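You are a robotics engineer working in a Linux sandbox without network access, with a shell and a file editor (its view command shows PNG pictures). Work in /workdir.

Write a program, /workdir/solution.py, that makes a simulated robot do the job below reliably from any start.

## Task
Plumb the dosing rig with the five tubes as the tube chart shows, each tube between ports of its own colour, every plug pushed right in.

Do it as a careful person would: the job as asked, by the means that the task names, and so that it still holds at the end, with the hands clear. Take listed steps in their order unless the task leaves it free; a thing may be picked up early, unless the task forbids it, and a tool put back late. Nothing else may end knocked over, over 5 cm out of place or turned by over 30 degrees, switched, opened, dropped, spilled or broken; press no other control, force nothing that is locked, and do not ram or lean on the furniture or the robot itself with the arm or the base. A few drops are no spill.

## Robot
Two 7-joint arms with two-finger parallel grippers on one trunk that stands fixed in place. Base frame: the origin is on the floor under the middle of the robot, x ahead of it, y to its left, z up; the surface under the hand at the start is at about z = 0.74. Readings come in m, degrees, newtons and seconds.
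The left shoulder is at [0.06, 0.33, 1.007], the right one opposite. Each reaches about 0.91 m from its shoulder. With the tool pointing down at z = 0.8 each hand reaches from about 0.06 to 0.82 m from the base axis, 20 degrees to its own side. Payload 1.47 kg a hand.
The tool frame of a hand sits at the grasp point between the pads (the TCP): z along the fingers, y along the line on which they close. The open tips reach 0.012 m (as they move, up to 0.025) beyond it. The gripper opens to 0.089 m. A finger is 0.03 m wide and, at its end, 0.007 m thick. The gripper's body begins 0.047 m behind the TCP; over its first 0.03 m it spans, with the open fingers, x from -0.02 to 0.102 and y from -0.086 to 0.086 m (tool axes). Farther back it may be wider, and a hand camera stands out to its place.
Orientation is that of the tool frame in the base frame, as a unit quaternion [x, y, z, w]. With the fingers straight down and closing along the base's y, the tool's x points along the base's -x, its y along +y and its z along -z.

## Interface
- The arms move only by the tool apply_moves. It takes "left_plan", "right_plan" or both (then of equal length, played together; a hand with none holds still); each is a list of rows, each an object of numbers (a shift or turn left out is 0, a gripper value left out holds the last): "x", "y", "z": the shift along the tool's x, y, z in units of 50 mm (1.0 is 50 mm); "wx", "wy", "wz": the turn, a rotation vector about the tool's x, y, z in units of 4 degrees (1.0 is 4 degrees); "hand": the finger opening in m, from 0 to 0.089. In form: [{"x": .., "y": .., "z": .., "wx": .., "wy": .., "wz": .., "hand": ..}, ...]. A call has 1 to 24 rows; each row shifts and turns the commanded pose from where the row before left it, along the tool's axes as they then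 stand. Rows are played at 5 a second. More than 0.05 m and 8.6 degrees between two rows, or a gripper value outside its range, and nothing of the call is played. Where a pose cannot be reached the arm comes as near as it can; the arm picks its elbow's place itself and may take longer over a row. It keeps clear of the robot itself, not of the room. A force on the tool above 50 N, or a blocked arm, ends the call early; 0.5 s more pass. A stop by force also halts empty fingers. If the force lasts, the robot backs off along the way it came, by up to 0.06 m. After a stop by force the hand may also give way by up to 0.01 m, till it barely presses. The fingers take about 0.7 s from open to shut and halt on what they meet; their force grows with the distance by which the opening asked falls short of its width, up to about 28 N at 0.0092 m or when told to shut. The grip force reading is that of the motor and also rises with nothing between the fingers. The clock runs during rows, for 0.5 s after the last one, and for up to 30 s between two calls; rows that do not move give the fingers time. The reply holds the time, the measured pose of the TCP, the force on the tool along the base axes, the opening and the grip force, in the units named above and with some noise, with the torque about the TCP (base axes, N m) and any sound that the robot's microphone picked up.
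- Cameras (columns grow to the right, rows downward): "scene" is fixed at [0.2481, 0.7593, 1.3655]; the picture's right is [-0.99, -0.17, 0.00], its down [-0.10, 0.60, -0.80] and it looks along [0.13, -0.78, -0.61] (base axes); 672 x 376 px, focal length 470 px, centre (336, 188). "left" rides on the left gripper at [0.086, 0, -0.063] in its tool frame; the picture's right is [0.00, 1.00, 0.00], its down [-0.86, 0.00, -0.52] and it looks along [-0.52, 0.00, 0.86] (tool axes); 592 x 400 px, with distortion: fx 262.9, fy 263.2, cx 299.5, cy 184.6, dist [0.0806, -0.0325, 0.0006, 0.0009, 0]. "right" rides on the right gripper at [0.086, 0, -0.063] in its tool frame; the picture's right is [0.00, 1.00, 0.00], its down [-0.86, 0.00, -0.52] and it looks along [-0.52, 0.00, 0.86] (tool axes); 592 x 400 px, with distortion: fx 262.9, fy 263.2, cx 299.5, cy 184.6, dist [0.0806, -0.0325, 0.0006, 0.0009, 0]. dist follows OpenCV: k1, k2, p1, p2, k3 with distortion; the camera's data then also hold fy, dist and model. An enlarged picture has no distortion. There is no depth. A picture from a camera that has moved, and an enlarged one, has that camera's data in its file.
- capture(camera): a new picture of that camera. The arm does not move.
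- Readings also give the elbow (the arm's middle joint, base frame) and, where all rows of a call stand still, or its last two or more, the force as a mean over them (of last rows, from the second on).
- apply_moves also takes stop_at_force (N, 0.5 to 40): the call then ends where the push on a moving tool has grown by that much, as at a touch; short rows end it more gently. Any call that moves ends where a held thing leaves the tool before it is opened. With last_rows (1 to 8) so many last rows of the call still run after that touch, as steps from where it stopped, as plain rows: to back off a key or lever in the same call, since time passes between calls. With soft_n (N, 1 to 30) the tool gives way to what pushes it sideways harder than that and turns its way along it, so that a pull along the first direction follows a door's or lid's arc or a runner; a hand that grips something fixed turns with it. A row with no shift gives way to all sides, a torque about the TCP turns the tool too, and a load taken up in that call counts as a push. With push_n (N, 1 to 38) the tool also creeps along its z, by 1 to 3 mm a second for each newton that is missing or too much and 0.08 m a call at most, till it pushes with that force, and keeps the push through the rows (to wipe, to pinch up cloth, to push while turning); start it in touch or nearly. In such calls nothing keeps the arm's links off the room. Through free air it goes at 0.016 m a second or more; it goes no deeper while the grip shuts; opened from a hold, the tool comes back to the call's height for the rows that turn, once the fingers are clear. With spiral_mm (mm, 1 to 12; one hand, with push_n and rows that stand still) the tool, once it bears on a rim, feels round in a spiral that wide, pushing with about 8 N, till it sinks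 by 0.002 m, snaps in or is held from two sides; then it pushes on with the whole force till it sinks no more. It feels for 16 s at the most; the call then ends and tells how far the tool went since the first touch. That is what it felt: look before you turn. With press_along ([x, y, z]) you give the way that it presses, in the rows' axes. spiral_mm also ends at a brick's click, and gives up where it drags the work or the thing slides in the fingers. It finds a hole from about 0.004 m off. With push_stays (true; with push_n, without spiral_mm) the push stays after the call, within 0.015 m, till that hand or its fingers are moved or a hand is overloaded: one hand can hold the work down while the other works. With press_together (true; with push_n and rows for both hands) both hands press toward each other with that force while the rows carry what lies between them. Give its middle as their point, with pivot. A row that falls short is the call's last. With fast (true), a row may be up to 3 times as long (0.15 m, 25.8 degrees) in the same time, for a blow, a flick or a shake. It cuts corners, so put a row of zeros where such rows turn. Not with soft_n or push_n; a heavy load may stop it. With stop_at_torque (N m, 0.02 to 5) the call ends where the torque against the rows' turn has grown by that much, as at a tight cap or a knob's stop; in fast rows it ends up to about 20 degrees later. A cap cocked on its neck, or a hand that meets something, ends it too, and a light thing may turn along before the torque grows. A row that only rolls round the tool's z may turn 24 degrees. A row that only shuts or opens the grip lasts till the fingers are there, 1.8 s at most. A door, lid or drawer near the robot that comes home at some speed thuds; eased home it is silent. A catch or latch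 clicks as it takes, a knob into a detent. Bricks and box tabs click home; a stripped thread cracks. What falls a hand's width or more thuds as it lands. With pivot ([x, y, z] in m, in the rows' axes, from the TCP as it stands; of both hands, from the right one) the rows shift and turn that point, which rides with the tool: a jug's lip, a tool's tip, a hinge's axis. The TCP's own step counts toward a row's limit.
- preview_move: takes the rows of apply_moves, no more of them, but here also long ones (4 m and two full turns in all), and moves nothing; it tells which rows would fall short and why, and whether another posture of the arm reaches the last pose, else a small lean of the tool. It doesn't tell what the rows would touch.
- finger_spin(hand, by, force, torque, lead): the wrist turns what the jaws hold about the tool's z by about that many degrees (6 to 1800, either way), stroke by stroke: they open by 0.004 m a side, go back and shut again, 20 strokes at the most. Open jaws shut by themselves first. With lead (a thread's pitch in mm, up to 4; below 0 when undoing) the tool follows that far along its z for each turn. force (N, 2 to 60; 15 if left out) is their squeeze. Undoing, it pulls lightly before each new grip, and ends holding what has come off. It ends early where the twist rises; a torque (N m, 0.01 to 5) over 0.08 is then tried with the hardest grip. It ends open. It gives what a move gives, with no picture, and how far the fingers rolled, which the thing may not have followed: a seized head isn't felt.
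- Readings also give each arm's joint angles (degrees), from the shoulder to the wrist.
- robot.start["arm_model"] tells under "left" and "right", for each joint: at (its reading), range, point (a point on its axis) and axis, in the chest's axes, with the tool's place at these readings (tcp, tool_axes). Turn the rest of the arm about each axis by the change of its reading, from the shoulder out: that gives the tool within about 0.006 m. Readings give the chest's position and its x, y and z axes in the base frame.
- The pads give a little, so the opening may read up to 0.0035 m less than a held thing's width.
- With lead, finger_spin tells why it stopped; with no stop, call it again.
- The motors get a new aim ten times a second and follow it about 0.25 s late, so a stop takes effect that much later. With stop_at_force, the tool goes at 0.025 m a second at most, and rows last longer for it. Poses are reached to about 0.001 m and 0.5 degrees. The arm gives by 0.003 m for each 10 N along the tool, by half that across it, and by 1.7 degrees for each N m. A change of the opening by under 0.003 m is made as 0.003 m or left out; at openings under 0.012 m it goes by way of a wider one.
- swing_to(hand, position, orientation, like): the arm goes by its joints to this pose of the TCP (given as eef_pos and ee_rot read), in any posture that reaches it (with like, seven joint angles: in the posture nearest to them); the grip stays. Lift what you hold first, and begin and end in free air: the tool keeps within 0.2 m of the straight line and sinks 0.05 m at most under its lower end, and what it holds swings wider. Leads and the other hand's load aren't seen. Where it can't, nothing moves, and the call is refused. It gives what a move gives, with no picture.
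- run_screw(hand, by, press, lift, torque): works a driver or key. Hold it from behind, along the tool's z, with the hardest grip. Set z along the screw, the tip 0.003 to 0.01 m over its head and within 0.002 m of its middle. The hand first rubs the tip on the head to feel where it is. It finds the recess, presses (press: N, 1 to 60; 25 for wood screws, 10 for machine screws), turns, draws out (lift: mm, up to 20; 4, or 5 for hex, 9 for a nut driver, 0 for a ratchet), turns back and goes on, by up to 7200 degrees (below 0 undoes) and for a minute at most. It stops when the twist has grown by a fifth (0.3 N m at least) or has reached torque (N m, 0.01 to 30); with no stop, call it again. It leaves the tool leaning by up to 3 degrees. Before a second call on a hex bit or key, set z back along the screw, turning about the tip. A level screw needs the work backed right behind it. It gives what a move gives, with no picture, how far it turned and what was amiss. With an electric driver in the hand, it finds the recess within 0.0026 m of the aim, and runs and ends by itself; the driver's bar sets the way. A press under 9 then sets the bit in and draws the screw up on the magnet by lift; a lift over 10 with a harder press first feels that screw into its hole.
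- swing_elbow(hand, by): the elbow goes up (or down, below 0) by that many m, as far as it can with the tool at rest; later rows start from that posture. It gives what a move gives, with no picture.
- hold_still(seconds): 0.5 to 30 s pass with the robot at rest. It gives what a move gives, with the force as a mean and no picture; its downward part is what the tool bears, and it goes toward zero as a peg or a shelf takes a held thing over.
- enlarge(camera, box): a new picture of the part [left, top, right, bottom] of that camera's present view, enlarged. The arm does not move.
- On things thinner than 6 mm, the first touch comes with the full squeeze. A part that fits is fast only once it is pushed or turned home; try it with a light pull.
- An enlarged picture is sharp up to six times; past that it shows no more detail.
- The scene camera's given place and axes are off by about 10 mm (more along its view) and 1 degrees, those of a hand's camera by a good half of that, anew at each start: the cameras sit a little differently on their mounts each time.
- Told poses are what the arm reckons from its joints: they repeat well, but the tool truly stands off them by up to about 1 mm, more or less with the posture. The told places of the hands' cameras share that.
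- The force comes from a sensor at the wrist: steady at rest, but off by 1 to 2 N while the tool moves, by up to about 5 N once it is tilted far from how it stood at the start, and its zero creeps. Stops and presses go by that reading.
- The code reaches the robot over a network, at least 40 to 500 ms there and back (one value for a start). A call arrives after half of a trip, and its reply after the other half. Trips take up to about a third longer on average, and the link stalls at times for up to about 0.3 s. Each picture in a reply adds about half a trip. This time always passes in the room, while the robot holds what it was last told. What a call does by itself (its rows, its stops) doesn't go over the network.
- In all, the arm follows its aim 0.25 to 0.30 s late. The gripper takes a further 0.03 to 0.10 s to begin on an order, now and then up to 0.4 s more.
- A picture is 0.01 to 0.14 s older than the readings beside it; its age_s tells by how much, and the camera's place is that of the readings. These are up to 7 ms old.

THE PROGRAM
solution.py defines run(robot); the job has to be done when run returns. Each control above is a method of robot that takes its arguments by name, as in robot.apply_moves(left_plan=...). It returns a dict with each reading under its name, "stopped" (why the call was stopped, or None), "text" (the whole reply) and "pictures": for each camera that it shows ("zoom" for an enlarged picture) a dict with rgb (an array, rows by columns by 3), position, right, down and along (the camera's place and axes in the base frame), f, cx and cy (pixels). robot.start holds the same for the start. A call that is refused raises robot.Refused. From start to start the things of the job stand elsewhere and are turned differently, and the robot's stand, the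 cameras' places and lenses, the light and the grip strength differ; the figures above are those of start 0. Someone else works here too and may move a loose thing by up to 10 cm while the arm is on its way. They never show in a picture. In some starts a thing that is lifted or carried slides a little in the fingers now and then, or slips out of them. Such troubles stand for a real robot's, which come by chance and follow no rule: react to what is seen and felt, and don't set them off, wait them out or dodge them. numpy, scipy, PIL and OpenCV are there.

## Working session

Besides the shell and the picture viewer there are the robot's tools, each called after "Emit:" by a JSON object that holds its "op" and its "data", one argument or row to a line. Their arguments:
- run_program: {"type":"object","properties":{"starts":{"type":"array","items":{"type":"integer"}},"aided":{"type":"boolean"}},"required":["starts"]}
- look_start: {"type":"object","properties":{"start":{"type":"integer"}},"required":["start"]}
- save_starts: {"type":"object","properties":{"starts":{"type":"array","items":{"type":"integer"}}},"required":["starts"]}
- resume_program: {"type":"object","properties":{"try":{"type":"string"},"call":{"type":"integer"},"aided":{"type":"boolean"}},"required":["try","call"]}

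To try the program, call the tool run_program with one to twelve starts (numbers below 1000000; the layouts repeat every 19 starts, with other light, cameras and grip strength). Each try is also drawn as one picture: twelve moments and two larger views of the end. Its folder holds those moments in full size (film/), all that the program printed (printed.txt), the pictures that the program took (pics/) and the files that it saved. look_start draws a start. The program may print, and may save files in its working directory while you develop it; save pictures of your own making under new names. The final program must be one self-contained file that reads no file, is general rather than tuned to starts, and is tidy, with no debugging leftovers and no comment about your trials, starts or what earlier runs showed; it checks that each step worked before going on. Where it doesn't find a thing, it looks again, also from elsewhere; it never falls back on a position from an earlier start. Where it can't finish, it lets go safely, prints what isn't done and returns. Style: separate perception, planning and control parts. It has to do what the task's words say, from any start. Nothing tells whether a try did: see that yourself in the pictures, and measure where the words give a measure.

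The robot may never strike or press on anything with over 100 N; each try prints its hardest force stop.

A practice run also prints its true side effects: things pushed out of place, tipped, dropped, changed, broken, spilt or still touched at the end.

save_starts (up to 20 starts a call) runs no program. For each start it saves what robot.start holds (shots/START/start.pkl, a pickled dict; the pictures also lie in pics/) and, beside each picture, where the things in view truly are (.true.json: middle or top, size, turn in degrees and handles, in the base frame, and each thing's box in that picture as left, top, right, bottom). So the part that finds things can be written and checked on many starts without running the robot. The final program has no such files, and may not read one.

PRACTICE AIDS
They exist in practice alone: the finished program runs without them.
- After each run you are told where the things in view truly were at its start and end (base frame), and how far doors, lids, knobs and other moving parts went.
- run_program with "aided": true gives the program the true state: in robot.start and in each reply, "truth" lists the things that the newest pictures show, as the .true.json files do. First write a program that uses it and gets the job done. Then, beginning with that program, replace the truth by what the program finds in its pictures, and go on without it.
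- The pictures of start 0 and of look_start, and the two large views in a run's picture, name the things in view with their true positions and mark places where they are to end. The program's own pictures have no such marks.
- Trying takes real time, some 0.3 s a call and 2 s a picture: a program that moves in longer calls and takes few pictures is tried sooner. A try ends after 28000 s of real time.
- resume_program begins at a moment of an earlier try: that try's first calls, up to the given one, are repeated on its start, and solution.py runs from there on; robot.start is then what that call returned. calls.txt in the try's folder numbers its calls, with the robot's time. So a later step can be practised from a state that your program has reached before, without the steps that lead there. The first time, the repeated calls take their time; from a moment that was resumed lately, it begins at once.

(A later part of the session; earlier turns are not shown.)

```bash
cd /workdir; cat src/p1b.py src/p1c.py
```

```text
@dataclass
class Rig:
    """Where the rig stands, and the camera mount corrections found along with it."""
    pose: np.ndarray
    mounts: dict

    def place(self, local):
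        return rig_points(self.pose, local)

    def local(self, points):
        return (np.asarray(points) - self.pose[:3]) @ turn(UP * self.pose[3])

    def direction(self, local):
        return turn(UP * self.pose[3]) @ np.asarray(local, float)

    def port(self, port):
        return self.place(PORT_PLACE[port])


def ring_sightings(view, pose, reach):
    """(port, pixel) of the rings that a picture shows near where a rig pose puts them."""
    sightings = []
    for port, place in enumerate(rig_points(pose, PORT_PLACE)):
        if view.shows(view.project(place)) and unit(view.position - place)[2] > 0.45:
            ring = measure_ring(view, port, place, reach)
            if ring is not None:
                sightings.append((port, view.project(ring[0])))
    return sightings


def calibrate(views):
    """Fit the rig's pose and both camera mounts to the rings in some pictures."""
    guesses = [guess_rig([view]) for view in views]
    known = [guess for guess in guesses if guess is not None]
    if not known:
        return None
    seen = [[] if guess is None else ring_sightings(view, guess, 0.008)
            for view, guess in zip(views, guesses)]
    prior = np.tile([0.006] * 3 + [0.01] * 3, 2)

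    def misfit(x):
        errors = [[(x[2] - TABLE_Z) / 0.001], x[4:] / prior]
        places = rig_points(x[:4], PORT_PLACE)
        for view, sightings in zip(views, seen):
            view.set_mount(x[4:].reshape(2, 6)[HANDS.index(view.hand)])
            if sightings:
                ports, pixels = zip(*sightings)
                errors.append((view.project(places[list(ports)]) - pixels).ravel() / 0.5)
        return np.concatenate(errors)

    x = np.r_[np.median(known, axis=0), np.zeros(12)]
    for scale in (10.0, 2.0):
        x = least_squares(misfit, x, x_scale=0.01, loss="cauchy", f_scale=scale).x
        misfit(x)
        seen = [ring_sightings(view, x[:4], 0.004) for view in views]
    x = least_squares(misfit, x, x_scale=0.01, loss="cauchy", f_scale=2.0).x
    if np.median(np.abs(misfit(x)[13:])) > 2.0 or sum(map(len, seen)) < 8:
        return None
    return Rig(x[:4], dict(zip(HANDS, x[4:].reshape(2, 6))))



# ---------------------------------------------------------------------------- plugs and tubes

@dataclass(eq=False)
class Plug:
    """A plug: the middle of its body, and its axis toward the spigot."""
    colour: str
    centre: np.ndarray
    axis: np.ndarray
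    port: int = None                # the port it stands in
    partner: "Plug" = None          # the plug at the tube's other end
    tube: np.ndarray = None         # points along the tube, from this end
    burden: int = 0                 # how many other tubes lie on that tube

    def at(self, along):
        return self.centre + np.multiply.outer(along, self.axis)


def outline_points(eye, centres, axes, grown):
    """Points round the outlines of plug bodies, grown by some length, as an eye sees them."""
    sight = unit(eye - centres)
    lateral = unit(np.cross(axes, sight))
    facing = np.cross(lateral, axes)
    toward_nose = np.sign(np.sum(axes * sight, 1))[:, None]
    half, radius = BODY_HALF + grown, 0.96 * BODY_RADIUS + grown
    side = np.linspace(-0.010, 0.010, 5)
    arc = np.array([-1.15, -0.8, -0.45, 0.45, 0.8, 1.15])
    along = np.r_[side, side, np.full(6, half), np.full(6, -half)]
    aside = radius * np.r_[np.ones(5), -np.ones(5), np.sin(arc), np.sin(arc)]
    ahead = radius * np.r_[np.zeros(10), -np.cos(arc), np.cos(arc)] * toward_nose
    return (centres[:, None] + along[:, None] * axes[:, None] + aside[:, None] * lateral[:, None]
            + ahead[..., None] * facing[:, None])


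def plug_match(view, colour, centres, axes, band):
    """How well a picture shows plugs at some poses: near 1 for a good fit, 0 for none."""
    tint = view.solid_tint(colour)

    def tint_at(points):
        return view.sample(tint, view.project(points))

    inner, outer = (outline_points(view.position, centres, axes, grown) for grown in (-band, band))
    edge = (tint_at(inner) - tint_at(outer)).mean(1)
    collar, tube, spigot = (tint_at(centres[:, None] + np.array(along)[:, None] * axes[:, None]).mean(1)
                            for along in ((-0.0175, -0.019), (-0.027, -0.031), (0.023, 0.027, 0.031)))
    core = tint_at(centres[:, None] + np.array([-0.005, 0.0, 0.005])[:, None] * axes[:, None]).min(1)
    match = 0.8 * edge + 0.2 * (tube - spigot) - 0.15 * collar - 0.3 * (1 - core)
    return np.clip(match, 0, None) * view.shows(view.project(centres), 4)


def search_plug(views, plug, shift, tilt, rounds=8, count=160):
    """The best-matching pose near a guess and its mean match; `shift` and `tilt` are spreads."""
    random = np.random.default_rng(0)
    centres, axes = plug.centre[None], plug.axis[None]
    for step in range(rounds):
        scale = 0.7 ** step
        parents = random.integers(len(centres), size=count)
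        centres = np.vstack([centres, centres[parents] + scale * random.normal(size=(count, 3)) @ shift])
        axes = unit(np.vstack([axes, axes[parents] + scale * random.normal(size=(count, 3)) @ tilt]))
        band = max(0.0012, 0.003 * scale)
        match = np.mean([plug_match(view, plug.colour, centres, axes, band) for view in views], 0)
        match -= 40 * np.clip(lowest_allowed(axes) - centres[:, 2], 0, 0.01) * (centres[:, 2] > TABLE_Z)
        keep = np.argsort(-match)[:10]
        centres, axes, match = centres[keep], axes[keep], match[keep]
    return Plug(plug.colour, centres[:4].mean(0), unit(axes[:4].mean(0))), float(match[0])


def lowest_allowed(axes):
    """Height of the middle of a plug that rests on the bench with its axis so."""
    dip, level = -axes[..., 2], np.hypot(axes[..., 0], axes[..., 1])
    return TABLE_Z - 0.001 + np.maximum(SPIGOT_END * dip + SPIGOT_RADIUS * level,
                                        BODY_HALF * np.abs(dip) + BODY_RADIUS * level)


def plug_edges(eye):
    """The edges of a plug that an eye sees, as points and tangents, all in the plug's frame."""
    angles = np.arange(9) * np.pi / 4
    corners = BODY_RADIUS * np.c_[np.zeros(9), np.cos(angles), np.sin(angles)]
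    middles = (corners[:-1] + corners[1:]) / 2
    lit = np.sum((eye - middles) * middles, 1) > 0
    nose = np.array([1.0, 0.0, 0.0])
    lines = [(corners[k] - BODY_HALF * nose, corners[k] + BODY_HALF * nose, 6)
             for k in range(8) if lit[k] or lit[k - 1]]
    for end in (-BODY_HALF, BODY_HALF):
        lines += [(corners[k] + end * nose, corners[k + 1] + end * nose, 4)
                  for k in range(8) if lit[k] or eye[0] / end > 1]
    facing = np.arctan2(eye[2], eye[1])

    def rim(along, radius, angle):
        return np.array([along, radius * np.cos(facing + angle), radius * np.sin(facing + angle)])

    for angle in (-np.pi / 2, np.pi / 2):
        lines.append((rim(-BODY_HALF, COLLAR_RADIUS[0], angle), rim(COLLAR_END, COLLAR_RADIUS[1], angle), 4))
        lines.append((rim(BODY_HALF, SPIGOT_RADIUS, angle), rim(SPIGOT_END, SPIGOT_RADIUS, angle), 6))
    for along, radius in ((-BODY_HALF, COLLAR_RADIUS[0]), (SPIGOT_END, SPIGOT_RADIUS)):
        lines += [(rim(along, radius, a - 0.12), rim(along, radius, a + 0.12), 1) for a in np.linspace(-1.2, 1.2, 9)]
    points = np.array([a + (b - a) * (k + 0.5) / n for a, b, n in lines for k in range(n)])
    tangents = unit([b - a for a, b, n in lines for _ in range(n)])

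    sight = points[:, None] + unit(eye - points)[:, None] * np.arange(0.001, 0.04, 0.001)[:, None]
    girth = np.interp(sight[..., 0], (COLLAR_END, -BODY_HALF, -BODY_HALF + 1e-4, BODY_HALF, BODY_HALF + 1e-4, SPIGOT_END),
                      (*COLLAR_RADIUS[::-1], 0.0068, 0.0068, SPIGOT_RADIUS, SPIGOT_RADIUS), left=0.003, right=0.0)
    seen = (np.linalg.norm(sight[..., 1:], axis=-1) > girth - 0.0004).all(1)
    return points[seen], tangents[seen]


def nearest_edges(view, pixels, normals, reach):
    """Offset along each normal to the most telling edge within reach, and its strength."""
    offsets = np.arange(-reach - 1.0, reach + 1.01, 0.5)
    places = pixels[:, None] + offsets[:, None] * normals[:, None]
    tangents = normals[:, None, ::-1] * [1, -1]
    profile = sum(np.stack([view.sample(view.smooth()[..., c], places + d * tangents) for c in range(3)], -1)
                  for d in (-1.5, 0.0, 1.5)) / 3
    slope = np.linalg.norm(profile[:, 2:] - profile[:, :-2], axis=-1)
    offsets = offsets[1:-1]
    peaks = (slope[:, 1:-1] >= slope[:, :-2]) & (slope[:, 1:-1] >= slope[:, 2:])
    appeal = peaks * np.sqrt(slope[:, 1:-1]) * np.exp(-(offsets[1:-1] / reach) ** 2)
    rows, best = np.arange(len(pixels)), np.argmax(appeal, 1) + 1
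    left, top, right = (slope[rows, best + k] for k in (-1, 0, 1))
    found = offsets[best] + 0.25 * (right - left) / np.maximum(2 * top - left - right, 1e-6)
    return found, top / (top + 8.0) * (appeal.max(1) > 0) * view.shows(pixels, reach + 2)


def fit_plug(views, plug, prior=None):
    """Refine a plug's pose on its edges in close pictures. Returns it and the share of edges met.

    `prior` maps a centre and an axis to further errors, in standard deviations.
    """
    base = np.array([plug.axis, *across(plug.axis)]).T

    def pose(x):
        return plug.centre + x[:3], turn(base[:, 1:] @ x[3:5]) @ base @ turn([x[5], 0.0, 0.0])

    def errors(x, targets):
        centre, axes = pose(x)
        parts = [np.sum((view.project(centre + points @ axes.T) - pixels) * normals, 1) * weights
                 for view, points, pixels, normals, weights in targets]
        return np.concatenate(parts + [x[:3] / 0.004, x[3:5] / 0.15] + ([prior(centre, axes[:, 0])] if prior else []))

    def find_targets(x, reach):
        centre, axes = pose(x)
        targets, support = [], []
        for view in views:
            size = view.pixel_size(centre)
            points, tangents = plug_edges((view.position - centre) @ axes)
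            pixels, ahead = (view.project(centre + p @ axes.T) for p in (points, points + 1e-4 * tangents))
            normals = unit(ahead - pixels)[:, ::-1] * [1, -1]
            offsets, strength = nearest_edges(view, pixels, normals, max(2.0, reach / size))
            targets.append((view, points, pixels + offsets[:, None] * normals, normals, strength * size / (0.25 * reach)))
            support.append(strength * np.exp(-(offsets * size / 0.0002) ** 2))
        return targets, np.concatenate(support).mean()

    best = None
    for roll in np.arange(4) * np.pi / 16:
        x = np.r_[np.zeros(5), roll]
        for reach in (0.0012, 0.0008, 0.0005, 0.0004):
            x = least_squares(errors, x, args=(find_targets(x, reach)[0],), loss="cauchy", max_nfev=6,
                              x_scale=[0.001] * 3 + [0.05] * 3).x
        support = find_targets(x, 0.0004)[1]
        if best is None or support > best[0]:
            best = support, x
    centre, axes = pose(best[1])
    found = Plug(plug.colour, centre, axes[:, 0]); found.frame = axes
    return found, float(best[0])
```

```bash
cd /workdir; cat src/p2.py src/p2b.py
```

```text
# ======================================================================================
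# Planning
# ======================================================================================

CAMERA_PLACE = np.array([0.086, 0.0, -0.063])           # in the tool frame
CAMERA_AXES = Rotation.from_matrix(
    np.array([[0.0, 1.0, 0.0], [-0.857, 0.0, -0.515], [-0.515, 0.0, 0.857]]).T).as_matrix()
FINGER_TIP = 0.0255                                     # reach of nearly shut fingers past the TCP
FINGER_HALF = 0.015
WIDE_OPEN = 0.089
ARMS_APART = 0.205                                      # the robot keeps its arms' lines this far apart
PARKED = np.radians([-90, -5, 0, 110, 0, 105, 0])
MAST = np.array([[-0.085, 0.0, 0.74], [-0.085, 0.0, 1.9]])

# Solid parts of the bench in the rig's frame, as (low corner, high corner).
RIG_BOXES = np.array([
    ((-0.028, 0.174, 0.0), (0.048, 0.246, 0.066)),      # cleaner
    ((-0.028, 0.103, 0.0), (0.048, 0.167, 0.066)),      # water
    ((-0.036, 0.100, 0.0), (0.052, 0.250, 0.006)),      # their trays
    ((-0.032, -0.086, 0.0), (0.068, 0.086, 0.056)),     # pump
    ((0.023, -0.062, 0.0), (0.062, 0.062, 0.066)),      # its knobs
    ((-0.018, -0.219, 0.0), (0.044, -0.101, 0.040)),    # mixer
    ((-0.014, -0.308, 0.0), (0.062, -0.272, 0.082)),    # spray head and post
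    ((-0.024, -0.334, 0.0), (0.056, -0.246, 0.012)),    # spray tray
    ((0.090, -1.0, 0.0), (0.9, 1.0, 0.10)),             # the charts, leaning back
    ((0.130, -1.0, 0.0), (0.9, 1.0, 0.20)),
    ((0.170, -1.0, 0.0), (0.9, 1.0, 0.32)),
    ((-0.28, 0.355, 0.0), (0.2, 1.0, 0.025)),           # other work at both sides
    ((-0.07, 0.38, 0.0), (0.2, 1.0, 0.10)),
    ((-0.28, 0.52, 0.0), (0.2, 1.0, 0.10)),
    ((-0.28, -1.0, 0.0), (0.2, -0.46, 0.04)),
    ((-0.28, -1.0, 0.0), (0.2, -0.59, 0.10)),
])


def hand_outline(opening):
    """Points on the skin of a hand, in its tool frame."""
    half = opening / 2
    tip = FINGER_TIP - 0.0135 * (opening / WIDE_OPEN) ** 3
    points = []
    fingers = ((0.0, 0.007), (0.008, 0.007), (0.016, 0.007), (0.017, 0.013), (0.028, 0.014),
               (0.040, 0.016), (0.050, 0.022), (0.060, 0.033))
    for (back, thick), side in itertools.product(fingers, (-1, 1)):
        for x, y in itertools.product(np.linspace(-FINGER_HALF, FINGER_HALF, 5), (0.0, thick)):
            points.append((x, side * (half + y), tip - back))
    knuckle = 0.064 + 0.022 * opening / WIDE_OPEN
    body = ((-0.047, 0.017, knuckle - 0.010), (-0.060, 0.019, knuckle), (-0.078, 0.024, 0.060),
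            (-0.100, 0.033, 0.052), (-0.125, 0.038, 0.044), (-0.150, 0.040, 0.040))
    for z, x, y in body:
        points += [(sx * x, sy * y, z) for sx in (-1, 0, 1) for sy in np.linspace(-1, 1, 9)]
    points += itertools.product((-0.056,), (-0.017, 0.0, 0.017), (-0.080, -0.099, -0.118))
    points += itertools.product((0.078, 0.096, 0.115), (-0.022, 0.0, 0.022), (-0.052, -0.072, -0.092))
    points += [(0.04, 0.0, -0.11), (0.06, 0.0, -0.095)]
    return np.array(points)


def camera_pose(eye, target, picture_down):
    """Tool pose that puts the hand's camera at `eye`, looking at `target`."""
    along = unit(np.asarray(target) - eye)
    right = unit(np.cross(picture_down, along))
    axes = np.array([right, np.cross(along, right), along]).T @ CAMERA_AXES.T
    return eye - axes @ CAMERA_PLACE, axes


class Arm:
    """Kinematics of one arm. Joint vectors come in stacks of shape (n, 7)."""

    BALL_RADII = np.array([0.07, 0.07, 0.065, 0.065, 0.07, 0.06, 0.06, 0.07, 0.075, 0.07,
                           0.05, 0.047, 0.062, 0.068, 0.04, 0.035])
    FIRST_WRIST_BALL = 9

    def __init__(self, start, hand):
        model = start["arm_model"][hand]
        chest, origin = np.array(start["chest axes"]).T, np.array(start["chest position"])
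        self.zero = np.radians(model["at"])
        self.limits = np.radians(model["range"])
        self.points = np.array(model["point"]) @ chest.T + origin
        self.axes = unit(np.array(model["axis"]) @ chest.T)
        self.tcp = chest @ model["tcp"] + origin
        self.tool = Rotation.from_matrix(chest @ np.array(model["tool_axes"]).T).as_matrix()
        self.cross = np.cross(np.eye(3), self.axes[:, None])
        self.easy = self.limits + np.radians([[30, -30]])
        self.easy[:4] = np.radians([(-90, 90), (-42, 70), (-70, 70), (55, 150)])

    def frames(self, q):
        """TCP, tool axes, and each joint's point and axis."""
        rotation, shift = np.tile(np.eye(3), (len(q), 1, 1)), np.zeros((len(q), 3))
        points, axes = [], []
        for point, axis, cross, angle in zip(self.points, self.axes, self.cross, (q - self.zero).T):
            points.append(rotation @ point + shift)
            axes.append(rotation @ axis)
            angle = angle[:, None, None]
            rotation = rotation @ (np.eye(3) + np.sin(angle) * cross + (1 - np.cos(angle)) * (cross @ cross))
            shift = points[-1] - rotation @ point
        return rotation @ self.tcp + shift, rotation @ self.tool, np.stack(points, 1), np.stack(axes, 1)

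    def strain(self, q):
        """How awkward postures are, and the gradient of that."""
        over = (q - np.clip(q, self.easy[:, 0], self.easy[:, 1])) / 0.35
        pull = np.array([0.05, 0.03, 0.3, 0.0, 0.02, 0.0, 0.0])
        straight = 0.7 * np.exp(-(q[:, 5] / 0.35) ** 2)
        gradient = 2 * over / 0.35 + 2 * pull * q
        gradient[:, 5] -= 2 * straight * q[:, 5] / 0.35 ** 2
        return (over ** 2 + pull * q ** 2).sum(1) + straight, gradient

    def solve(self, position, axes, seed, steps=12, ease=0.0):
        """Postures near the seeds that reach tool poses; `ease` lets the elbow seek comfort."""
        q = np.array(seed, float)
        for step in range(steps + 1):
            tcp, tool, points, joints = self.frames(q)
            error = np.c_[position - tcp, 0.25 * turn_of(axes @ tool.transpose(0, 2, 1))]
            if step == steps:
                break
            jacobian = np.concatenate([np.cross(joints, tcp[:, None] - points), 0.25 * joints], 2)
            inverse = jacobian @ np.linalg.inv(jacobian.transpose(0, 2, 1) @ jacobian + 5e-5 * np.eye(6))
            change = np.einsum("nij,nj->ni", inverse, error)
            if ease and step < steps - 2:
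                wish = -ease * self.strain(q)[1]
                wish -= np.einsum("nij,nkj,nk->ni", inverse, jacobian, wish)
                change += wish / np.maximum(np.abs(wish).max(1, keepdims=True) / 0.08, 1.0)
            change /= np.maximum(np.abs(change).max(1, keepdims=True) / 0.4, 1.0)
            q = np.clip(q + change, self.limits[:, 0] + 0.06, self.limits[:, 1] - 0.06)
        return q, np.linalg.norm(error, axis=1) < 0.001

    def bones(self, q):
        """The arm as a line: foot, shoulder, elbow, wrist, flange and TCP."""
        tcp, _, points, _ = self.frames(q)
        return np.stack([points[:, 0] - 0.27 * UP, *(points[:, k] for k in (0, 3, 4, 6)), tcp], 1)

    def balls(self, q):
        """Centres of the balls that stand for the arm, from the base to the fingers."""
        tcp, tool, points, axes = self.frames(q)
        shoulder, upper, elbow, wrist = points[:, 0], points[:, 2], points[:, 3], points[:, 4]
        forearm = axes[:, 4] * np.sign(np.sum(axes[:, 4] * (wrist - elbow), 1, keepdims=True))
        links = [shoulder - 0.15 * UP, shoulder, 0.65 * shoulder + 0.35 * upper,
                 0.3 * shoulder + 0.7 * upper, elbow]
        links += [wrist - back * forearm for back in (0.30, 0.22, 0.14, 0.07, 0.0)]
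        hand = [(0, 0, -0.245), (0, 0, -0.17), (0, 0, -0.105), (0, 0, -0.055), (0, 0, -0.005),
                (0.096, 0, -0.072)]
        return np.stack(links + [tcp + tool @ np.array(p) for p in hand], 1)


def segment_distance(points, ends):
    """Distance of points (..., 3) to each of some segments (n, 2, 3)."""
    start, span = ends[:, 0], ends[:, 1] - ends[:, 0]
    offset = points[..., None, :] - start
    along = np.clip((offset * span).sum(-1) / np.maximum((span * span).sum(-1), 1e-12), 0, 1)
    return np.linalg.norm(offset - along[..., None] * span, axis=-1)


class Room:
    """What an arm has to keep clear of."""

    def __init__(self, arms):
        self.arms = arms
        self.rig = None
        self.plugs = []
        self.tubes = np.zeros((0, 3))           # points along the tubes

    def solid_distance(self, points):
        """Distance of points to the bench and the rig."""
        if self.rig is None:
            return points[..., 2] - TABLE_Z - 0.11 - 0.2 * (points[..., 0] > 0.64)
        distance = points[..., 2] - TABLE_Z
        local = self.rig.local(points)
        for low, high in RIG_BOXES:
            outside = np.maximum(low - local, local - high)
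            gap = np.linalg.norm(np.maximum(outside, 0), axis=-1) + np.minimum(outside.max(-1), 0)
            distance = np.minimum(distance, gap)
        return distance

    def arm_clearance(self, hand, q, other_q):
        """Least gap between the links and the room, the mast, the arm's base or the other arm."""
        arm = self.arms[hand]
        balls, radii, wrist = arm.balls(q), Arm.BALL_RADII, Arm.FIRST_WRIST_BALL
        gaps = [self.solid_distance(balls[:, 4:wrist + 3]) - radii[4:wrist + 3],
                segment_distance(balls[:, 2:], MAST[None])[..., 0] - radii[2:] - 0.04]
        own = np.linalg.norm(balls[:, wrist:, None] - balls[:, None, :4], axis=-1) - radii[wrist:, None] - radii[:4]
        bones = arm.bones(q)
        middles = np.concatenate([bones[:, 2:], (bones[:, 2:-1] + bones[:, 3:]) / 2], 1)
        other = self.arms[other_hand(hand)].bones(other_q[None])[0]
        gaps += [own.reshape(len(q), -1),
                 segment_distance(middles, np.stack([other[:-1], other[1:]], 1)).min(2) - ARMS_APART]
        return np.concatenate(gaps, 1).min(1)

    def free_clearance(self, hand, q, other_q, opening):
        """Like arm_clearance, with the hand also kept off the bench, the rig and the tubes."""
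        arm = self.arms[hand]
        tcp, tool = arm.frames(q)[:2]
        skin = tcp[:, None] + hand_outline(opening)[::5] @ tool.transpose(0, 2, 1)
        gap = np.minimum(self.arm_clearance(hand, q, other_q), self.solid_distance(skin).min(1) - 0.015)
        raised = self.tubes[self.tubes[:, 2] > TABLE_Z + 0.03]
        if len(raised):
            reach = np.linalg.norm(arm.balls(q)[:, -6:, None] - raised, axis=-1).min(2)
            gap = np.minimum(gap, (reach - Arm.BALL_RADII[-6:]).min(1) + 0.01)
        return gap


def other_hand(hand):
    return HANDS[1 - HANDS.index(hand)]


def is_parked(q):
    return np.abs(q - PARKED)[:6].max() < 0.3


SEEDS = np.radians([(j1, 10, j3, 120, j5, 65, j7) for j1, j3 in ((10, 0), (60, 0), (60, -40), (10, 40))
                    for j5 in (0, -100, 100) for j7 in (-140, -50, 50, 140)])


def plan_posture(room, hand, poses, q_now, other_q, opening):
    """The most comfortable free posture for one of some (position, axes, cost), or None."""
    arm, seeds = room.arms[hand], np.vstack([q_now, SEEDS])
    positions, axes, cost = (np.repeat(np.array(part), len(seeds), axis=0) for part in zip(*poses))
    q, reached = arm.solve(positions, axes, np.tile(seeds, (len(poses), 1)), steps=36, ease=0.3)
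    gap = room.free_clearance(hand, q, other_q, opening)
    cost = cost + arm.strain(q)[0] + 0.08 * np.abs(q - q_now).sum(1) + 30 * np.clip(0.03 - gap, 0, None)
    cost[~reached | (gap < 0.0)] = np.inf
    return q[np.argmin(cost)] if np.isfinite(cost.min()) else None


def plan_route(room, hand, q_from, q_to, other_q, opening):
    """Postures to swing through so that the arm stays clear, or None."""
    def gaps(starts, ends, count):
        share = np.linspace(0, 1, count)[:, None, None]
        q = (starts * (1 - share) + ends * share).reshape(-1, 7)
        return room.free_clearance(hand, q, other_q, opening).reshape(count, -1).min(0)

    needed = min(0.01, room.free_clearance(hand, np.array([q_from, q_to]), other_q, opening).min() - 0.003)
    if gaps(q_from, q_to, 24)[0] >= needed:
        return [q_to]
    arm, random = room.arms[hand], np.random.default_rng(0)
    for spread in (0.2, 0.35, 0.5, 0.8):
        share = random.uniform(0.05, 0.95, (60, 1))
        vias = q_from * (1 - share) + q_to * share + random.normal(0, spread, (60, 7))
        vias[:, 1] -= spread
        vias = np.clip(vias, arm.easy[:, 0] - 0.2, arm.easy[:, 1] + 0.2)
        vias = vias[room.free_clearance(hand, vias, other_q, opening) > 0.02]
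        length = np.linalg.norm(vias - q_from, axis=1) + np.linalg.norm(vias - q_to, axis=1)
        for via in vias[np.argsort(length)][:25]:
            if gaps(np.array([q_from, via]), np.array([via, q_to]), 20).min() >= needed:
                return [via, q_to]
    return None



# ---------------------------------------------------------------------------- grips

NOSE_GAP = 0.0035               # how far the body's front face stands out past the fingers
HOVER = 0.028                   # a carry ends with the spigot's tip this far above the port
APPROACH = 0.055                # length of the straight approach to a grip
LIFT = 0.025


def frame(axis, side):
    """Axes with the first along `axis` and the second toward `side`."""
    side = unit(side - np.dot(side, axis) * axis)
    return np.array([axis, side, np.cross(axis, side)]).T


def intended_hold(colour, slant, depth):
    """A plug in the tool frame, `slant` off the fingers, whose tips reach `depth` past its axis."""
    axis = np.array([-np.sin(slant), 0.0, np.cos(slant)])
    side = np.array([-np.cos(slant), 0.0, -np.sin(slant)])
    along = np.array([-FINGER_HALF, 0.0, FINGER_TIP]) @ axis - (BODY_HALF - NOSE_GAP)
    aside = np.array([FINGER_HALF, 0.0, FINGER_TIP]) @ side + depth
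    return Plug(colour, along * axis + aside * side, axis)


def tool_pose(hold, centre, plug_frame):
    """The tool pose at which a held plug has some place and frame (axis, side of the hand)."""
    axes = plug_frame @ frame(hold.axis, -UP).T
    return centre - axes @ hold.centre, axes


@dataclass
class Grip:
    """A way to take a loose plug."""
    hold: Plug
    plug_frame: np.ndarray
    opening: float
    position: np.ndarray
    axes: np.ndarray
    cost: float


def plan_grips(room, plug, slant):
    """The ways to grip a plug without meeting anything else, best first."""
    level = np.hypot(*plug.axis[:2]) > 0.3
    upper = frame(plug.axis, UP if level else room.rig.direction((-1.0, 0.0, 0.0)))
    bodies = np.array([other.at([COLLAR_END + 0.004, SPIGOT_END - 0.006])
                       for other in room.plugs if other is not plug] + [MAST])
    tubes = room.tubes
    if plug.tube is not None:
        tubes = tubes[np.linalg.norm(tubes[:, None] - plug.tube[:12], axis=-1).min(1) > 1e-6]
    tubes = tubes[np.linalg.norm(tubes - plug.centre, axis=1) < 0.2]
    grips = []
    for roll, depth, opening in itertools.product(np.radians([0, -15, 15, -30, 30, -50, 50, -75, 75]),
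                                                  (0.010, 0.0062), (0.036, 0.026)):
        hold = intended_hold(plug.colour, slant, depth)
        plug_frame = turn(plug.axis * roll) @ upper
        position, axes = tool_pose(hold, plug.centre, plug_frame)
        skin = position + hand_outline(opening) @ axes.T
        solid = room.solid_distance(skin)
        if solid.min() < (-0.002 if roll == 0 and depth < 0.007 else 0.002):
            continue
        shut = position + hand_outline((opening + 0.015) / 2)[:80] @ axes.T
        swept = np.vstack([skin, shut] + [skin - back * axes[:, 2] for back in (0.02, 0.04)])
        cost = 0.6 * abs(roll) + 0.3 * (depth < 0.007) + 0.5 * (opening < 0.03)
        cost += 300 * max(0.0, 0.008 - solid[skin[:, 2] > TABLE_Z + 0.012].min())
        cost += min(8.0, 800 * max(0.0, 0.004 + BODY_RADIUS - segment_distance(swept, bodies).min()))
        if len(tubes):
            gaps = np.linalg.norm(swept[:, None] - tubes, axis=-1).min(0) - TUBE_RADIUS
            weights = np.where(np.linalg.norm(tubes - plug.centre, axis=1) < 0.04, 900, 250)
            cost += (weights * np.clip(0.005 - gaps, 0, None)).max()
        grips.append(Grip(hold, plug_frame, opening, position, axes, cost))
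    return sorted(grips, key=lambda grip: grip.cost)


# ---------------------------------------------------------------------------- carries

# Shapes of a carry: (bulge to the front, lag of the tipping, lag of the rolling, cost).
CARRY_STYLES = ((0.13, 1.0, 1.0, 0.0), (0.13, 1.8, 1.8, 0.1), (0.06, 1.0, 1.0, 0.3),
                (0.06, 2.0, 1.0, 0.3), (0.06, 2.0, 2.0, 0.4))
LEVEL_SEEDS = np.radians([(j1, 25, j3, 125, side * j5, j6, side * j7)
                          for j1, j3 in ((60, 0), (-10, 0), (30, 50), (30, -50)) for side in (1, -1)
                          for j5, j6, j7 in ((-110, 65, 150), (-110, 65, -150), (40, -50, 30), (40, -50, -30))])


def carry_path(rig, plug, plug_frame, port, front, style, count=11):
    """Places and frames of a plug from just above the bench to upright over a port."""
    bulge, tip_lag, roll_lag, _ = style
    start = plug.centre + LIFT * UP
    end = rig.port(port) + (SPIGOT_END + HOVER) * UP
    leave = rig.local(start + 0.05 * UP)
    leave[0] = min(leave[0], -0.115)
    guides = np.array([start, rig.place(leave), end + bulge * front + 0.02 * UP, end])
    share = np.linspace(0, 1, count)[:, None]
    weights = np.c_[(1 - share) ** 3, 3 * share * (1 - share) ** 2, 3 * share ** 2 * (1 - share), share ** 3]
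    tipping = unit(np.cross(plug.axis, -UP)) * angle_between(plug.axis, -UP)
    rolling = turn_of((turn(tipping) @ plug_frame).T @ frame(-UP, front))
    return weights @ guides, turn(share ** tip_lag * tipping) @ plug_frame @ turn(share ** roll_lag * rolling)


def landing_cost(room, plug, port):
    """How badly placed the tube's other plug is likely to be once this one is in a port."""
    rig = room.rig
    start, end = rig.local(plug.centre)[:2], PORT_PLACE[port, :2]
    other = rig.local(plug.partner.centre if plug.partner else plug.at(-0.31))[:2]
    corner = np.array([min(start[0], -0.10) / 2 - 0.06, end[1]])
    pushed = 0.0
    for share in np.linspace(0.1, 1, 10):
        held = (1 - share) ** 2 * start + 2 * share * (1 - share) * corner + share ** 2 * end
        span = np.linalg.norm(other - held)
        allowed = np.clip(span, 0.29 - 0.14 * share, 0.32 - 0.12 * share)
        pushed += max(0.0, allowed - span)
        other = held + (other - held) * allowed / max(span, 1e-6)
    away = unit(other - end)
    toward_mate = np.sign(PORT_PLACE[MATE[port], 1] - end[1])
    swing = np.arccos(np.clip(away[1] * toward_mate, -1, 1))
    return (12 * pushed + 1.5 * max(0.0, swing - 0.7) + 3 * max(0.0, 0.5 - abs(away[1]))
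            + 40 * max(0.0, other[0] + 0.07) + 30 * max(0.0, abs(other[1] + 0.05) - 0.38))


@dataclass
class Transfer:
    """How one plug gets from the bench into its port."""
    hand: str
    plug: Plug
    port: int
    grip: Grip
    front: np.ndarray               # level direction from the port toward the hand
    above: np.ndarray               # posture from which the grip is approached
    carry: np.ndarray               # postures from the lift to the front of the port
    cost: float


def seat_postures(room, hand, hold, port):
    """(front, posture, cost) of the distinct ways in which an arm can seat a plug in a port."""
    arm, rig = room.arms[hand], room.rig
    azimuths = np.radians([0, -12, 12, -24, 24, -36, 36, -50, 50])
    fronts = np.array([rig.direction((-np.cos(a), np.sin(a), 0.0)) for a in azimuths])
    positions, axes = tool_pose(hold, rig.port(port) + BODY_HALF * UP, np.array([frame(-UP, f) for f in fronts]))
    which = np.repeat(np.arange(len(fronts)), len(LEVEL_SEEDS))
    q, reached = arm.solve(positions[which], axes[which], np.tile(LEVEL_SEEDS, (len(fronts), 1)), 36, 0.3)
    skin = positions[:, None] + hand_outline(0.03)[80:] @ axes.transpose(0, 2, 1)
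    gap = room.arm_clearance(hand, q, PARKED)
    cost = 1.0 * np.abs(azimuths[which]) + 0.5 * arm.strain(q)[0] + 50 * np.clip(0.025 - gap, 0, None)
    good = reached & (gap > 0.004) & (room.solid_distance(skin).min(1) > 0.002)[which]
    found = []
    for k in np.flatnonzero(good)[np.argsort(cost[good])]:
        if all(which[k] != which[j] or np.abs(q[k] - q[j]).max() > 0.6 for j in found):
            found.append(k)
    return [(fronts[which[k]], q[k], cost[k]) for k in found[:24]]


def plan_transfer(room, hand, plug, port, grip):
    """The best way for a hand to bring a gripped plug to a port, or None.

    Postures at the port are followed backward to the grip, so the arm needs no flip on the way.
    """
    arm = room.arms[hand]
    options = list(itertools.product(seat_postures(room, hand, grip.hold, port), CARRY_STYLES))
    if not options:
        return None
    positions, axes = [], []
    for (front, _, _), style in options:
        places, frames = tool_pose(grip.hold, *carry_path(room.rig, plug, grip.plug_frame, port, front, style))
        positions.append([grip.position - APPROACH * grip.axes[:, 2], grip.position, *places])
        axes.append([grip.axes, grip.axes, *frames])
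    positions, axes = np.array(positions), np.array(axes)

    q = np.array([seat[1] for seat, _ in options])
    cost = np.array([seat[2] + style[3] for seat, style in options])
    postures = np.zeros(positions.shape[:2] + (7,))
    for step in reversed(range(positions.shape[1])):
        postures[:, step], reached = arm.solve(positions[:, step], axes[:, step], q, 7, 0.15)
        jump, q = np.abs(postures[:, step] - q).max(1), postures[:, step]
        gap = room.arm_clearance(hand, q, PARKED)
        cost += (0.4 if step == 1 else 0.06) * (arm.strain(q)[0] + 100 * np.clip(0.025 - gap, 0, None))
        cost[~reached | (gap < 0.004) | (jump > 0.8)] = np.inf

    others = np.array([MAST] + [other.at([COLLAR_END, SPIGOT_END - 0.006]) for other in room.plugs if other is not plug
                                and (other is not plug.partner or other.port is not None)])
    best = None
    for k in np.argsort(cost)[:12]:
        skin = positions[k, 2:, None] + hand_outline(0.015) @ axes[k, 2:].transpose(0, 2, 1)
        if np.isfinite(cost[k]) and room.solid_distance(skin).min() > 0.006:
            crowding = min(3.0, 250 * max(0.0, 0.008 + BODY_RADIUS - segment_distance(skin, others).min()))
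            if best is None or cost[k] + crowding + grip.cost < best.cost:
                best = Transfer(hand, plug, port, grip, options[k][0][0], postures[k, 0], postures[k, 2:],
                                float(cost[k] + crowding + grip.cost))
    return best
```

```bash
cd /workdir; cat src/p3.py src/p4.py src/dbg.py; cat dev/aid.py dev/e1.py dev/ld.py
```

```text
# ======================================================================================
# Control
# ======================================================================================

class Setback(Exception):
    """A step did not work out; the job goes on from a fresh look."""


class Hands:
    """The robot's two arms and their cameras, with the latest readings."""

    def __init__(self, robot):
        self.robot = robot
        self.reading = robot.start
        self.arms = {hand: Arm(robot.start, hand) for hand in HANDS}
        self.room = Room(self.arms)

    def call(self, name, **arguments):
        try:
            self.reading = getattr(self.robot, name)(**arguments)
        except self.robot.Refused as refusal:
            raise Setback(f"{name} refused: {refusal}") from None
        return self.reading

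    def pose(self, hand):
        return (np.array(self.reading[hand + "_eef_pos"], float),
                Rotation.from_quat(self.reading[hand + "_ee_rot"]).as_matrix())

    def joints(self, hand):
        return np.radians(self.reading[hand + "_joint angles"])

    def opening(self, hand):
        return float(self.reading[hand + "_opening"])

    def force(self, hand):
        return np.array(self.reading[hand + "_wrist_force"], float)

    def look(self, hand, box=None):
        if box is None:
            picture = self.robot.capture(camera=hand)["pictures"][hand]
        else:
            picture = self.robot.enlarge(camera=hand, box=[int(v) for v in box])["pictures"]["zoom"]
        return View(picture, hand, self.room.rig.mounts[hand] if self.room.rig else None)

    def grip(self, hand, opening):
        self.call("apply_moves", **{hand + "_plan": [{"hand": float(opening)}]})

    def slide(self, hand, position, axes=None, step=0.02, opening=None, **options):
        """Move the tool in a straight line. Returns why it stopped early, or None."""
        start, start_axes = self.pose(hand)
        spin = np.zeros(3) if axes is None else turn_of(start_axes.T @ axes)
        shift = position - start
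        count = int(max(1, np.ceil(np.linalg.norm(shift) / step), np.ceil(np.linalg.norm(spin) / 0.09)))
        rows = []
        for k in range(count):
            along = (start_axes @ turn(spin * k / count)).T @ shift / count / 0.05
            values = np.r_[along, np.degrees(spin) / count / 4]
            rows.append(dict(zip(("x", "y", "z", "wx", "wy", "wz"), map(float, values))))
        if opening is not None:
            rows[0]["hand"] = float(opening)
        for first in range(0, count, 24):
            stopped = self.call("apply_moves", **{hand + "_plan": rows[first:first + 24]}, **options)["stopped"]
            if stopped:
                return stopped
        return None

    def swing(self, hand, q, splits=2):
        """Go by the joints to a posture, in shorter hops if the robot will not do it in one."""
        tcp, tool = (part[0] for part in self.arms[hand].frames(q[None])[:2])
        try:
            self.call("swing_to", hand=hand, position=tcp.tolist(), like=np.degrees(q).tolist(),
                      orientation=Rotation.from_matrix(tool).as_quat().tolist())
        except Setback:
            if splits:
                self.swing(hand, (self.joints(hand) + q) / 2, splits - 1)
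                self.swing(hand, q, splits - 1)
                return
            self.slide(hand, tcp, tool)
        if np.linalg.norm(self.pose(hand)[0] - tcp) > 0.015:
            raise Setback(f"the {hand} arm fell short: {self.reading['stopped']}")

    def travel(self, hand, q):
        """Bring an empty hand to a posture along a free route; the other arm makes way if need be."""
        if np.abs(q - self.joints(hand)).max() < 0.06:
            return
        other = other_hand(hand)
        route = plan_route(self.room, hand, self.joints(hand), q, self.joints(other), self.opening(hand))
        if route is None and not self.parked(other) and not is_parked(q):
            self.park(other)
            route = plan_route(self.room, hand, self.joints(hand), q, self.joints(other), self.opening(hand))
        if route is None:
            raise Setback(f"no free route for the {hand} arm")
        for posture in route:
            self.swing(hand, posture)

    def parked(self, hand):
        return is_parked(self.joints(hand))

    def park(self, hand):
        """Fold an arm away to its own side, out of the other's way."""
        if not self.parked(hand):
            self.travel(hand, np.r_[PARKED[:6], np.clip(self.joints(hand)[6], -2.5, 2.5)])

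    def look_from(self, hand, eye, target, picture_down):
        """Take a picture from a place; the camera may be rolled if that suits the arm."""
        poses = [(*camera_pose(eye, target, turn(UP * roll) @ picture_down), 0.7 * abs(roll))
                 for roll in (0.0, -0.35, 0.35, -0.8, 0.8)]
        q = plan_posture(self.room, hand, poses, self.joints(hand), PARKED, self.opening(hand))
        if q is None:
            raise Setback(f"the {hand} camera cannot get to {np.round(eye, 2)}")
        if self.room.arm_clearance(hand, q[None], self.joints(other_hand(hand)))[0] < 0.015:
            self.park(other_hand(hand))
        self.travel(hand, q)
        return self.look(hand)


# ======================================================================================
# The job
# ======================================================================================

# Camera stations as (eye, target, the picture's down) in the rig's frame, for the left hand;
# the right hand's are mirrored about the middle of the row.
CALIBRATION_STATIONS = (
    ((-0.08, 0.10, 0.27), (0.02, 0.06, 0.05), (1.0, 0.0, 0.0)),
    ((-0.03, -0.02, 0.26), (-0.02, 0.12, 0.05), (0.0, 1.0, 0.0)),
    ((0.02, 0.08, 0.26), (-0.05, 0.08, 0.05), (-1.0, 0.0, 0.0)),
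    ((-0.03, 0.20, 0.26), (-0.02, 0.08, 0.05), (0.0, -1.0, 0.0)),
)
SURVEY_STATIONS = (
    ((-0.02, 0.13, 0.36), (-0.15, 0.13, 0.0), (-1.0, 0.0, 0.0)),
    ((-0.19, 0.16, 0.35), (-0.12, 0.15, 0.0), (1.0, 0.0, 0.0)),
)


def tour(hands, hand, stations):
    """Pictures from those of some stations that a hand can get to."""
    rig, views = hands.room.rig, []
    mirror, middle = np.array([1.0, SIDE[hand], 1.0]), np.array([0.0, -0.04, 0.0])
    for eye, target, picture_down in stations:
        try:
            views.append(hands.look_from(hand, rig.place(middle + mirror * eye), rig.place(middle + mirror * target),
                                         rig.direction(mirror * picture_down)))
        except Setback as setback:
            print("a view was left out:", setback)
    return views


def find_rig(hands):
    """Find the rig, then view it with each hand turned several ways to calibrate the cameras."""
    views = [View(hands.robot.start["pictures"][hand], hand) for hand in HANDS]
    rig = calibrate(views)
    for x, hand in itertools.product((0.52, 0.62, 0.42), HANDS):
        if rig is None:
            views.append(hands.look_from(hand, np.array([x - 0.12, 0.1 * SIDE[hand], 1.10]),
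                                         np.array([x, 0.0, 0.79]), np.array([1.0, 0.0, 0.0])))
            rig = calibrate(views)
    if rig is None:
        raise Setback("the rig is not in sight")
    hands.room.rig = rig
    for hand in HANDS:
        hands.park(other_hand(hand))
        views += tour(hands, hand, CALIBRATION_STATIONS)
    hands.room.rig = calibrate(views) or rig


def survey_views(hands):
    order = sorted(HANDS, key=hands.parked)
    return [view for hand in order for view in tour(hands, hand, SURVEY_STATIONS)]

# ---- development wrapper
import pickle, time, traceback
np.set_printoptions(precision=4, suppress=True, linewidth=220)
LOG = []
class _Spy:
    def __init__(s, robot):
        s.r = robot; s.start = robot.start; s.Refused = robot.Refused; s.n = 0; s.last = robot.start; s.t0 = time.time()
        s.trace = open('trace.txt', 'w')
    def __getattr__(s, name):
        def f(**kw):
            t = time.time()
            try: r = getattr(s.r, name)(**kw)
            except s.Refused as e:
                print('REFUSED', name, e, file=s.trace); raise
            s.n += 1
            if name in ('capture', 'enlarge'):
                p = dict(list(r['pictures'].values())[0]); p['rgb'] = cv2.imencode('.png', np.ascontiguousarray(p['rgb']))[1]
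                LOG.append(dict(n=s.n, cam=kw['camera'], pic=p, box=kw.get('box'), truth=r.get('truth'), read={k: v for k, v in s.last.items() if k not in ('pictures', 'truth', 'arm_model')}))
                print(s.n, name, kw, 'view', len(LOG) - 1, file=s.trace, flush=True)
            elif 't' in r:
                s.last = r; h = kw.get('hand') or ('left' if 'left_plan' in kw else 'right')
                ex = [l for l in r['text'].split('\n') if not l.startswith(('left_', 'right_', 'chest', 't:')) and 'joints allow' not in l]
                print(s.n, name, h, 't', r['t'], 'w%.0f+%.1f' % (t - s.t0, time.time() - t), r[h + '_eef_pos'], 'q', np.round(r[h + '_joint angles']).astype(int).tolist(), 'F', r[h + '_wrist_force'], 'o', r[h + '_opening'], {k: v for k, v in kw.items() if k in ('stop_at_force', 'push_n', 'spiral_mm')}, ex, file=s.trace, flush=True)
            return r
        return f
_run = run
def run(robot):
    global SPY
    SPY = _Spy(robot)
    try: _run(SPY)
    finally:
        pickle.dump(LOG, open('log.pkl', 'wb'))
        print('calls', SPY.n, 'wall %.0f' % (time.time() - SPY.t0), 'cpu %.0f' % time.process_time())

def truth_plugs(truth, rig):
    plugs=[]; cur=None; tubes=[]
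    ends=[(t['name'].split()[0],np.array(c),k) for k,t in enumerate(truth) if t['name'].endswith(' tube') for c in {tuple(c) for c in t['corners']}]
    by={}
    for t in truth:
        if t['name'].endswith('tube plug'):
            c=np.array(t['centre']); col=t['name'].split()[0]
            es=[e for e in ends if e[0]==col]
            if not es: continue
            e=min(es,key=lambda e:abs(np.linalg.norm(e[1]-c)-0.022))
            a=unit(c-e[1])
            if t['tilt']>=88:
                y=np.radians(t['yaw']); 
                opts=[np.array([np.cos(y+k*np.pi/2),np.sin(y+k*np.pi/2),0]) for k in range(4)]
                b=max(opts,key=lambda o:o@a)
                if b@a>0.99: a=b
            p=Plug(col,c,a); plugs.append(p); by.setdefault(e[2],[]).append(p)
            for k in range(10):
                if np.linalg.norm(rig.port(k)+UP*BODY_HALF-c)<0.008: p.port=k
    for ps in by.values():
        if len(ps)==2:
            ps[0].partner,ps[1].partner=ps[1],ps[0]
            a,b=ps[0].at(COLLAR_END),ps[1].at(COLLAR_END); s=np.linspace(0,1,46)[:,None]
            k=0.09 if np.linalg.norm(a-b)>0.24 else 0.16
            g=np.array([a,a-k*ps[0].axis,b-k*ps[1].axis,b]); w=np.c_[(1-s)**3,3*s*(1-s)**2,3*s**2*(1-s),s**3]
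            ps[0].tube=w@g; ps[1].tube=ps[0].tube[::-1]; tubes.append(ps[0].tube)
    return plugs,(np.vstack(tubes) if tubes else np.zeros((0,3)))

def get_truth(hands):
    seen={}
    tr=max([e['truth'] for e in LOG[-4:]],key=lambda t:sum('tube' in x['name'] for x in t))
    return truth_plugs(tr,hands.room.rig)

def pick_truth(hands,T):
    hand,grip=T.hand,T.grip
    hands.park(other_hand(hand))
    hands.grip(hand,grip.opening)
    hands.travel(hand,T.above)
    hands.look(hand); hands.look(hand,(225,135,375,235))
    z=grip.axes[:,2]
    hands.slide(hand,grip.position-0.008*z,grip.axes)
    st=hands.slide(hand,grip.position+0.003*z,step=0.003,stop_at_force=3)
    p,R=hands.pose(hand); print('touch',st,(p-grip.position)@z,hands.force(hand))
    if st: hands.slide(hand,p+0.001*UP)
    hands.grip(hand,0.005)
    print('opening',hands.opening(hand))
    hands.look(hand,(250,200,350,300))
    hands.slide(hand,hands.pose(hand)[0]+LIFT*UP)
    hands.look(hand,(250,200,350,300))
    for q in T.carry[2::2]: hands.swing(hand,q)
    hands.look(hand); hands.look(hand,(225,210,375,360)); hands.robot.capture(camera='scene')

def run(robot):
    hands=Hands(robot); room=hands.room
    find_rig(hands); rig=room.rig; print(repr(rig))
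    survey_views(hands)
    room.plugs,room.tubes=get_truth(hands)
    p=min([p for p in room.plugs if p.colour=='yellow'],key=lambda p:p.centre[1])
    g=plan_grips(room,p,np.radians(84))[0]
    T=min([t for t in (plan_transfer(room,h,p,9,g) for h in HANDS) if t],key=lambda t:t.cost)
    print(g.hold,T.front)
    pick_truth(hands,T)
import sys,pickle,numpy as np,cv2,json,glob
sys.path.insert(0,'/workdir/dev')
import core
from core import *
np.set_printoptions(precision=4,suppress=True,linewidth=220)
def load(run):
    L=pickle.load(open(f'/workdir/runs/{run}/log.pkl','rb'))
    for e in L: e['pic']['rgb']=cv2.imdecode(e['pic']['rgb'],1)
    return L
def views(L,rig=None):
    return [View(e['pic'],e['cam'],rig.mounts[e['cam']] if rig else None) for e in L]
def draw_plug(v,p,img=None,S=2,col=(255,0,255)):
    if img is None: img=cv2.resize(v.rgb[:,:,::-1],None,fx=S,fy=S,interpolation=cv2.INTER_CUBIC)
    F=getattr(p,'frame',None)
    if F is None: F=np.array([p.axis,*across(p.axis)]).T
    pts,_=plug_edges((v.position-p.centre)@F)
    for u in v.project(p.centre+pts@F.T): cv2.circle(img,tuple(np.round((u+0.5)*S-0.5).astype(int)),1,col,-1)
    return img
def tool(e):
    h=e['cam']; return np.array(e['read'][h+'_eef_pos']),Rotation.from_quat(e['read'][h+'_ee_rot']).as_matrix()
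```

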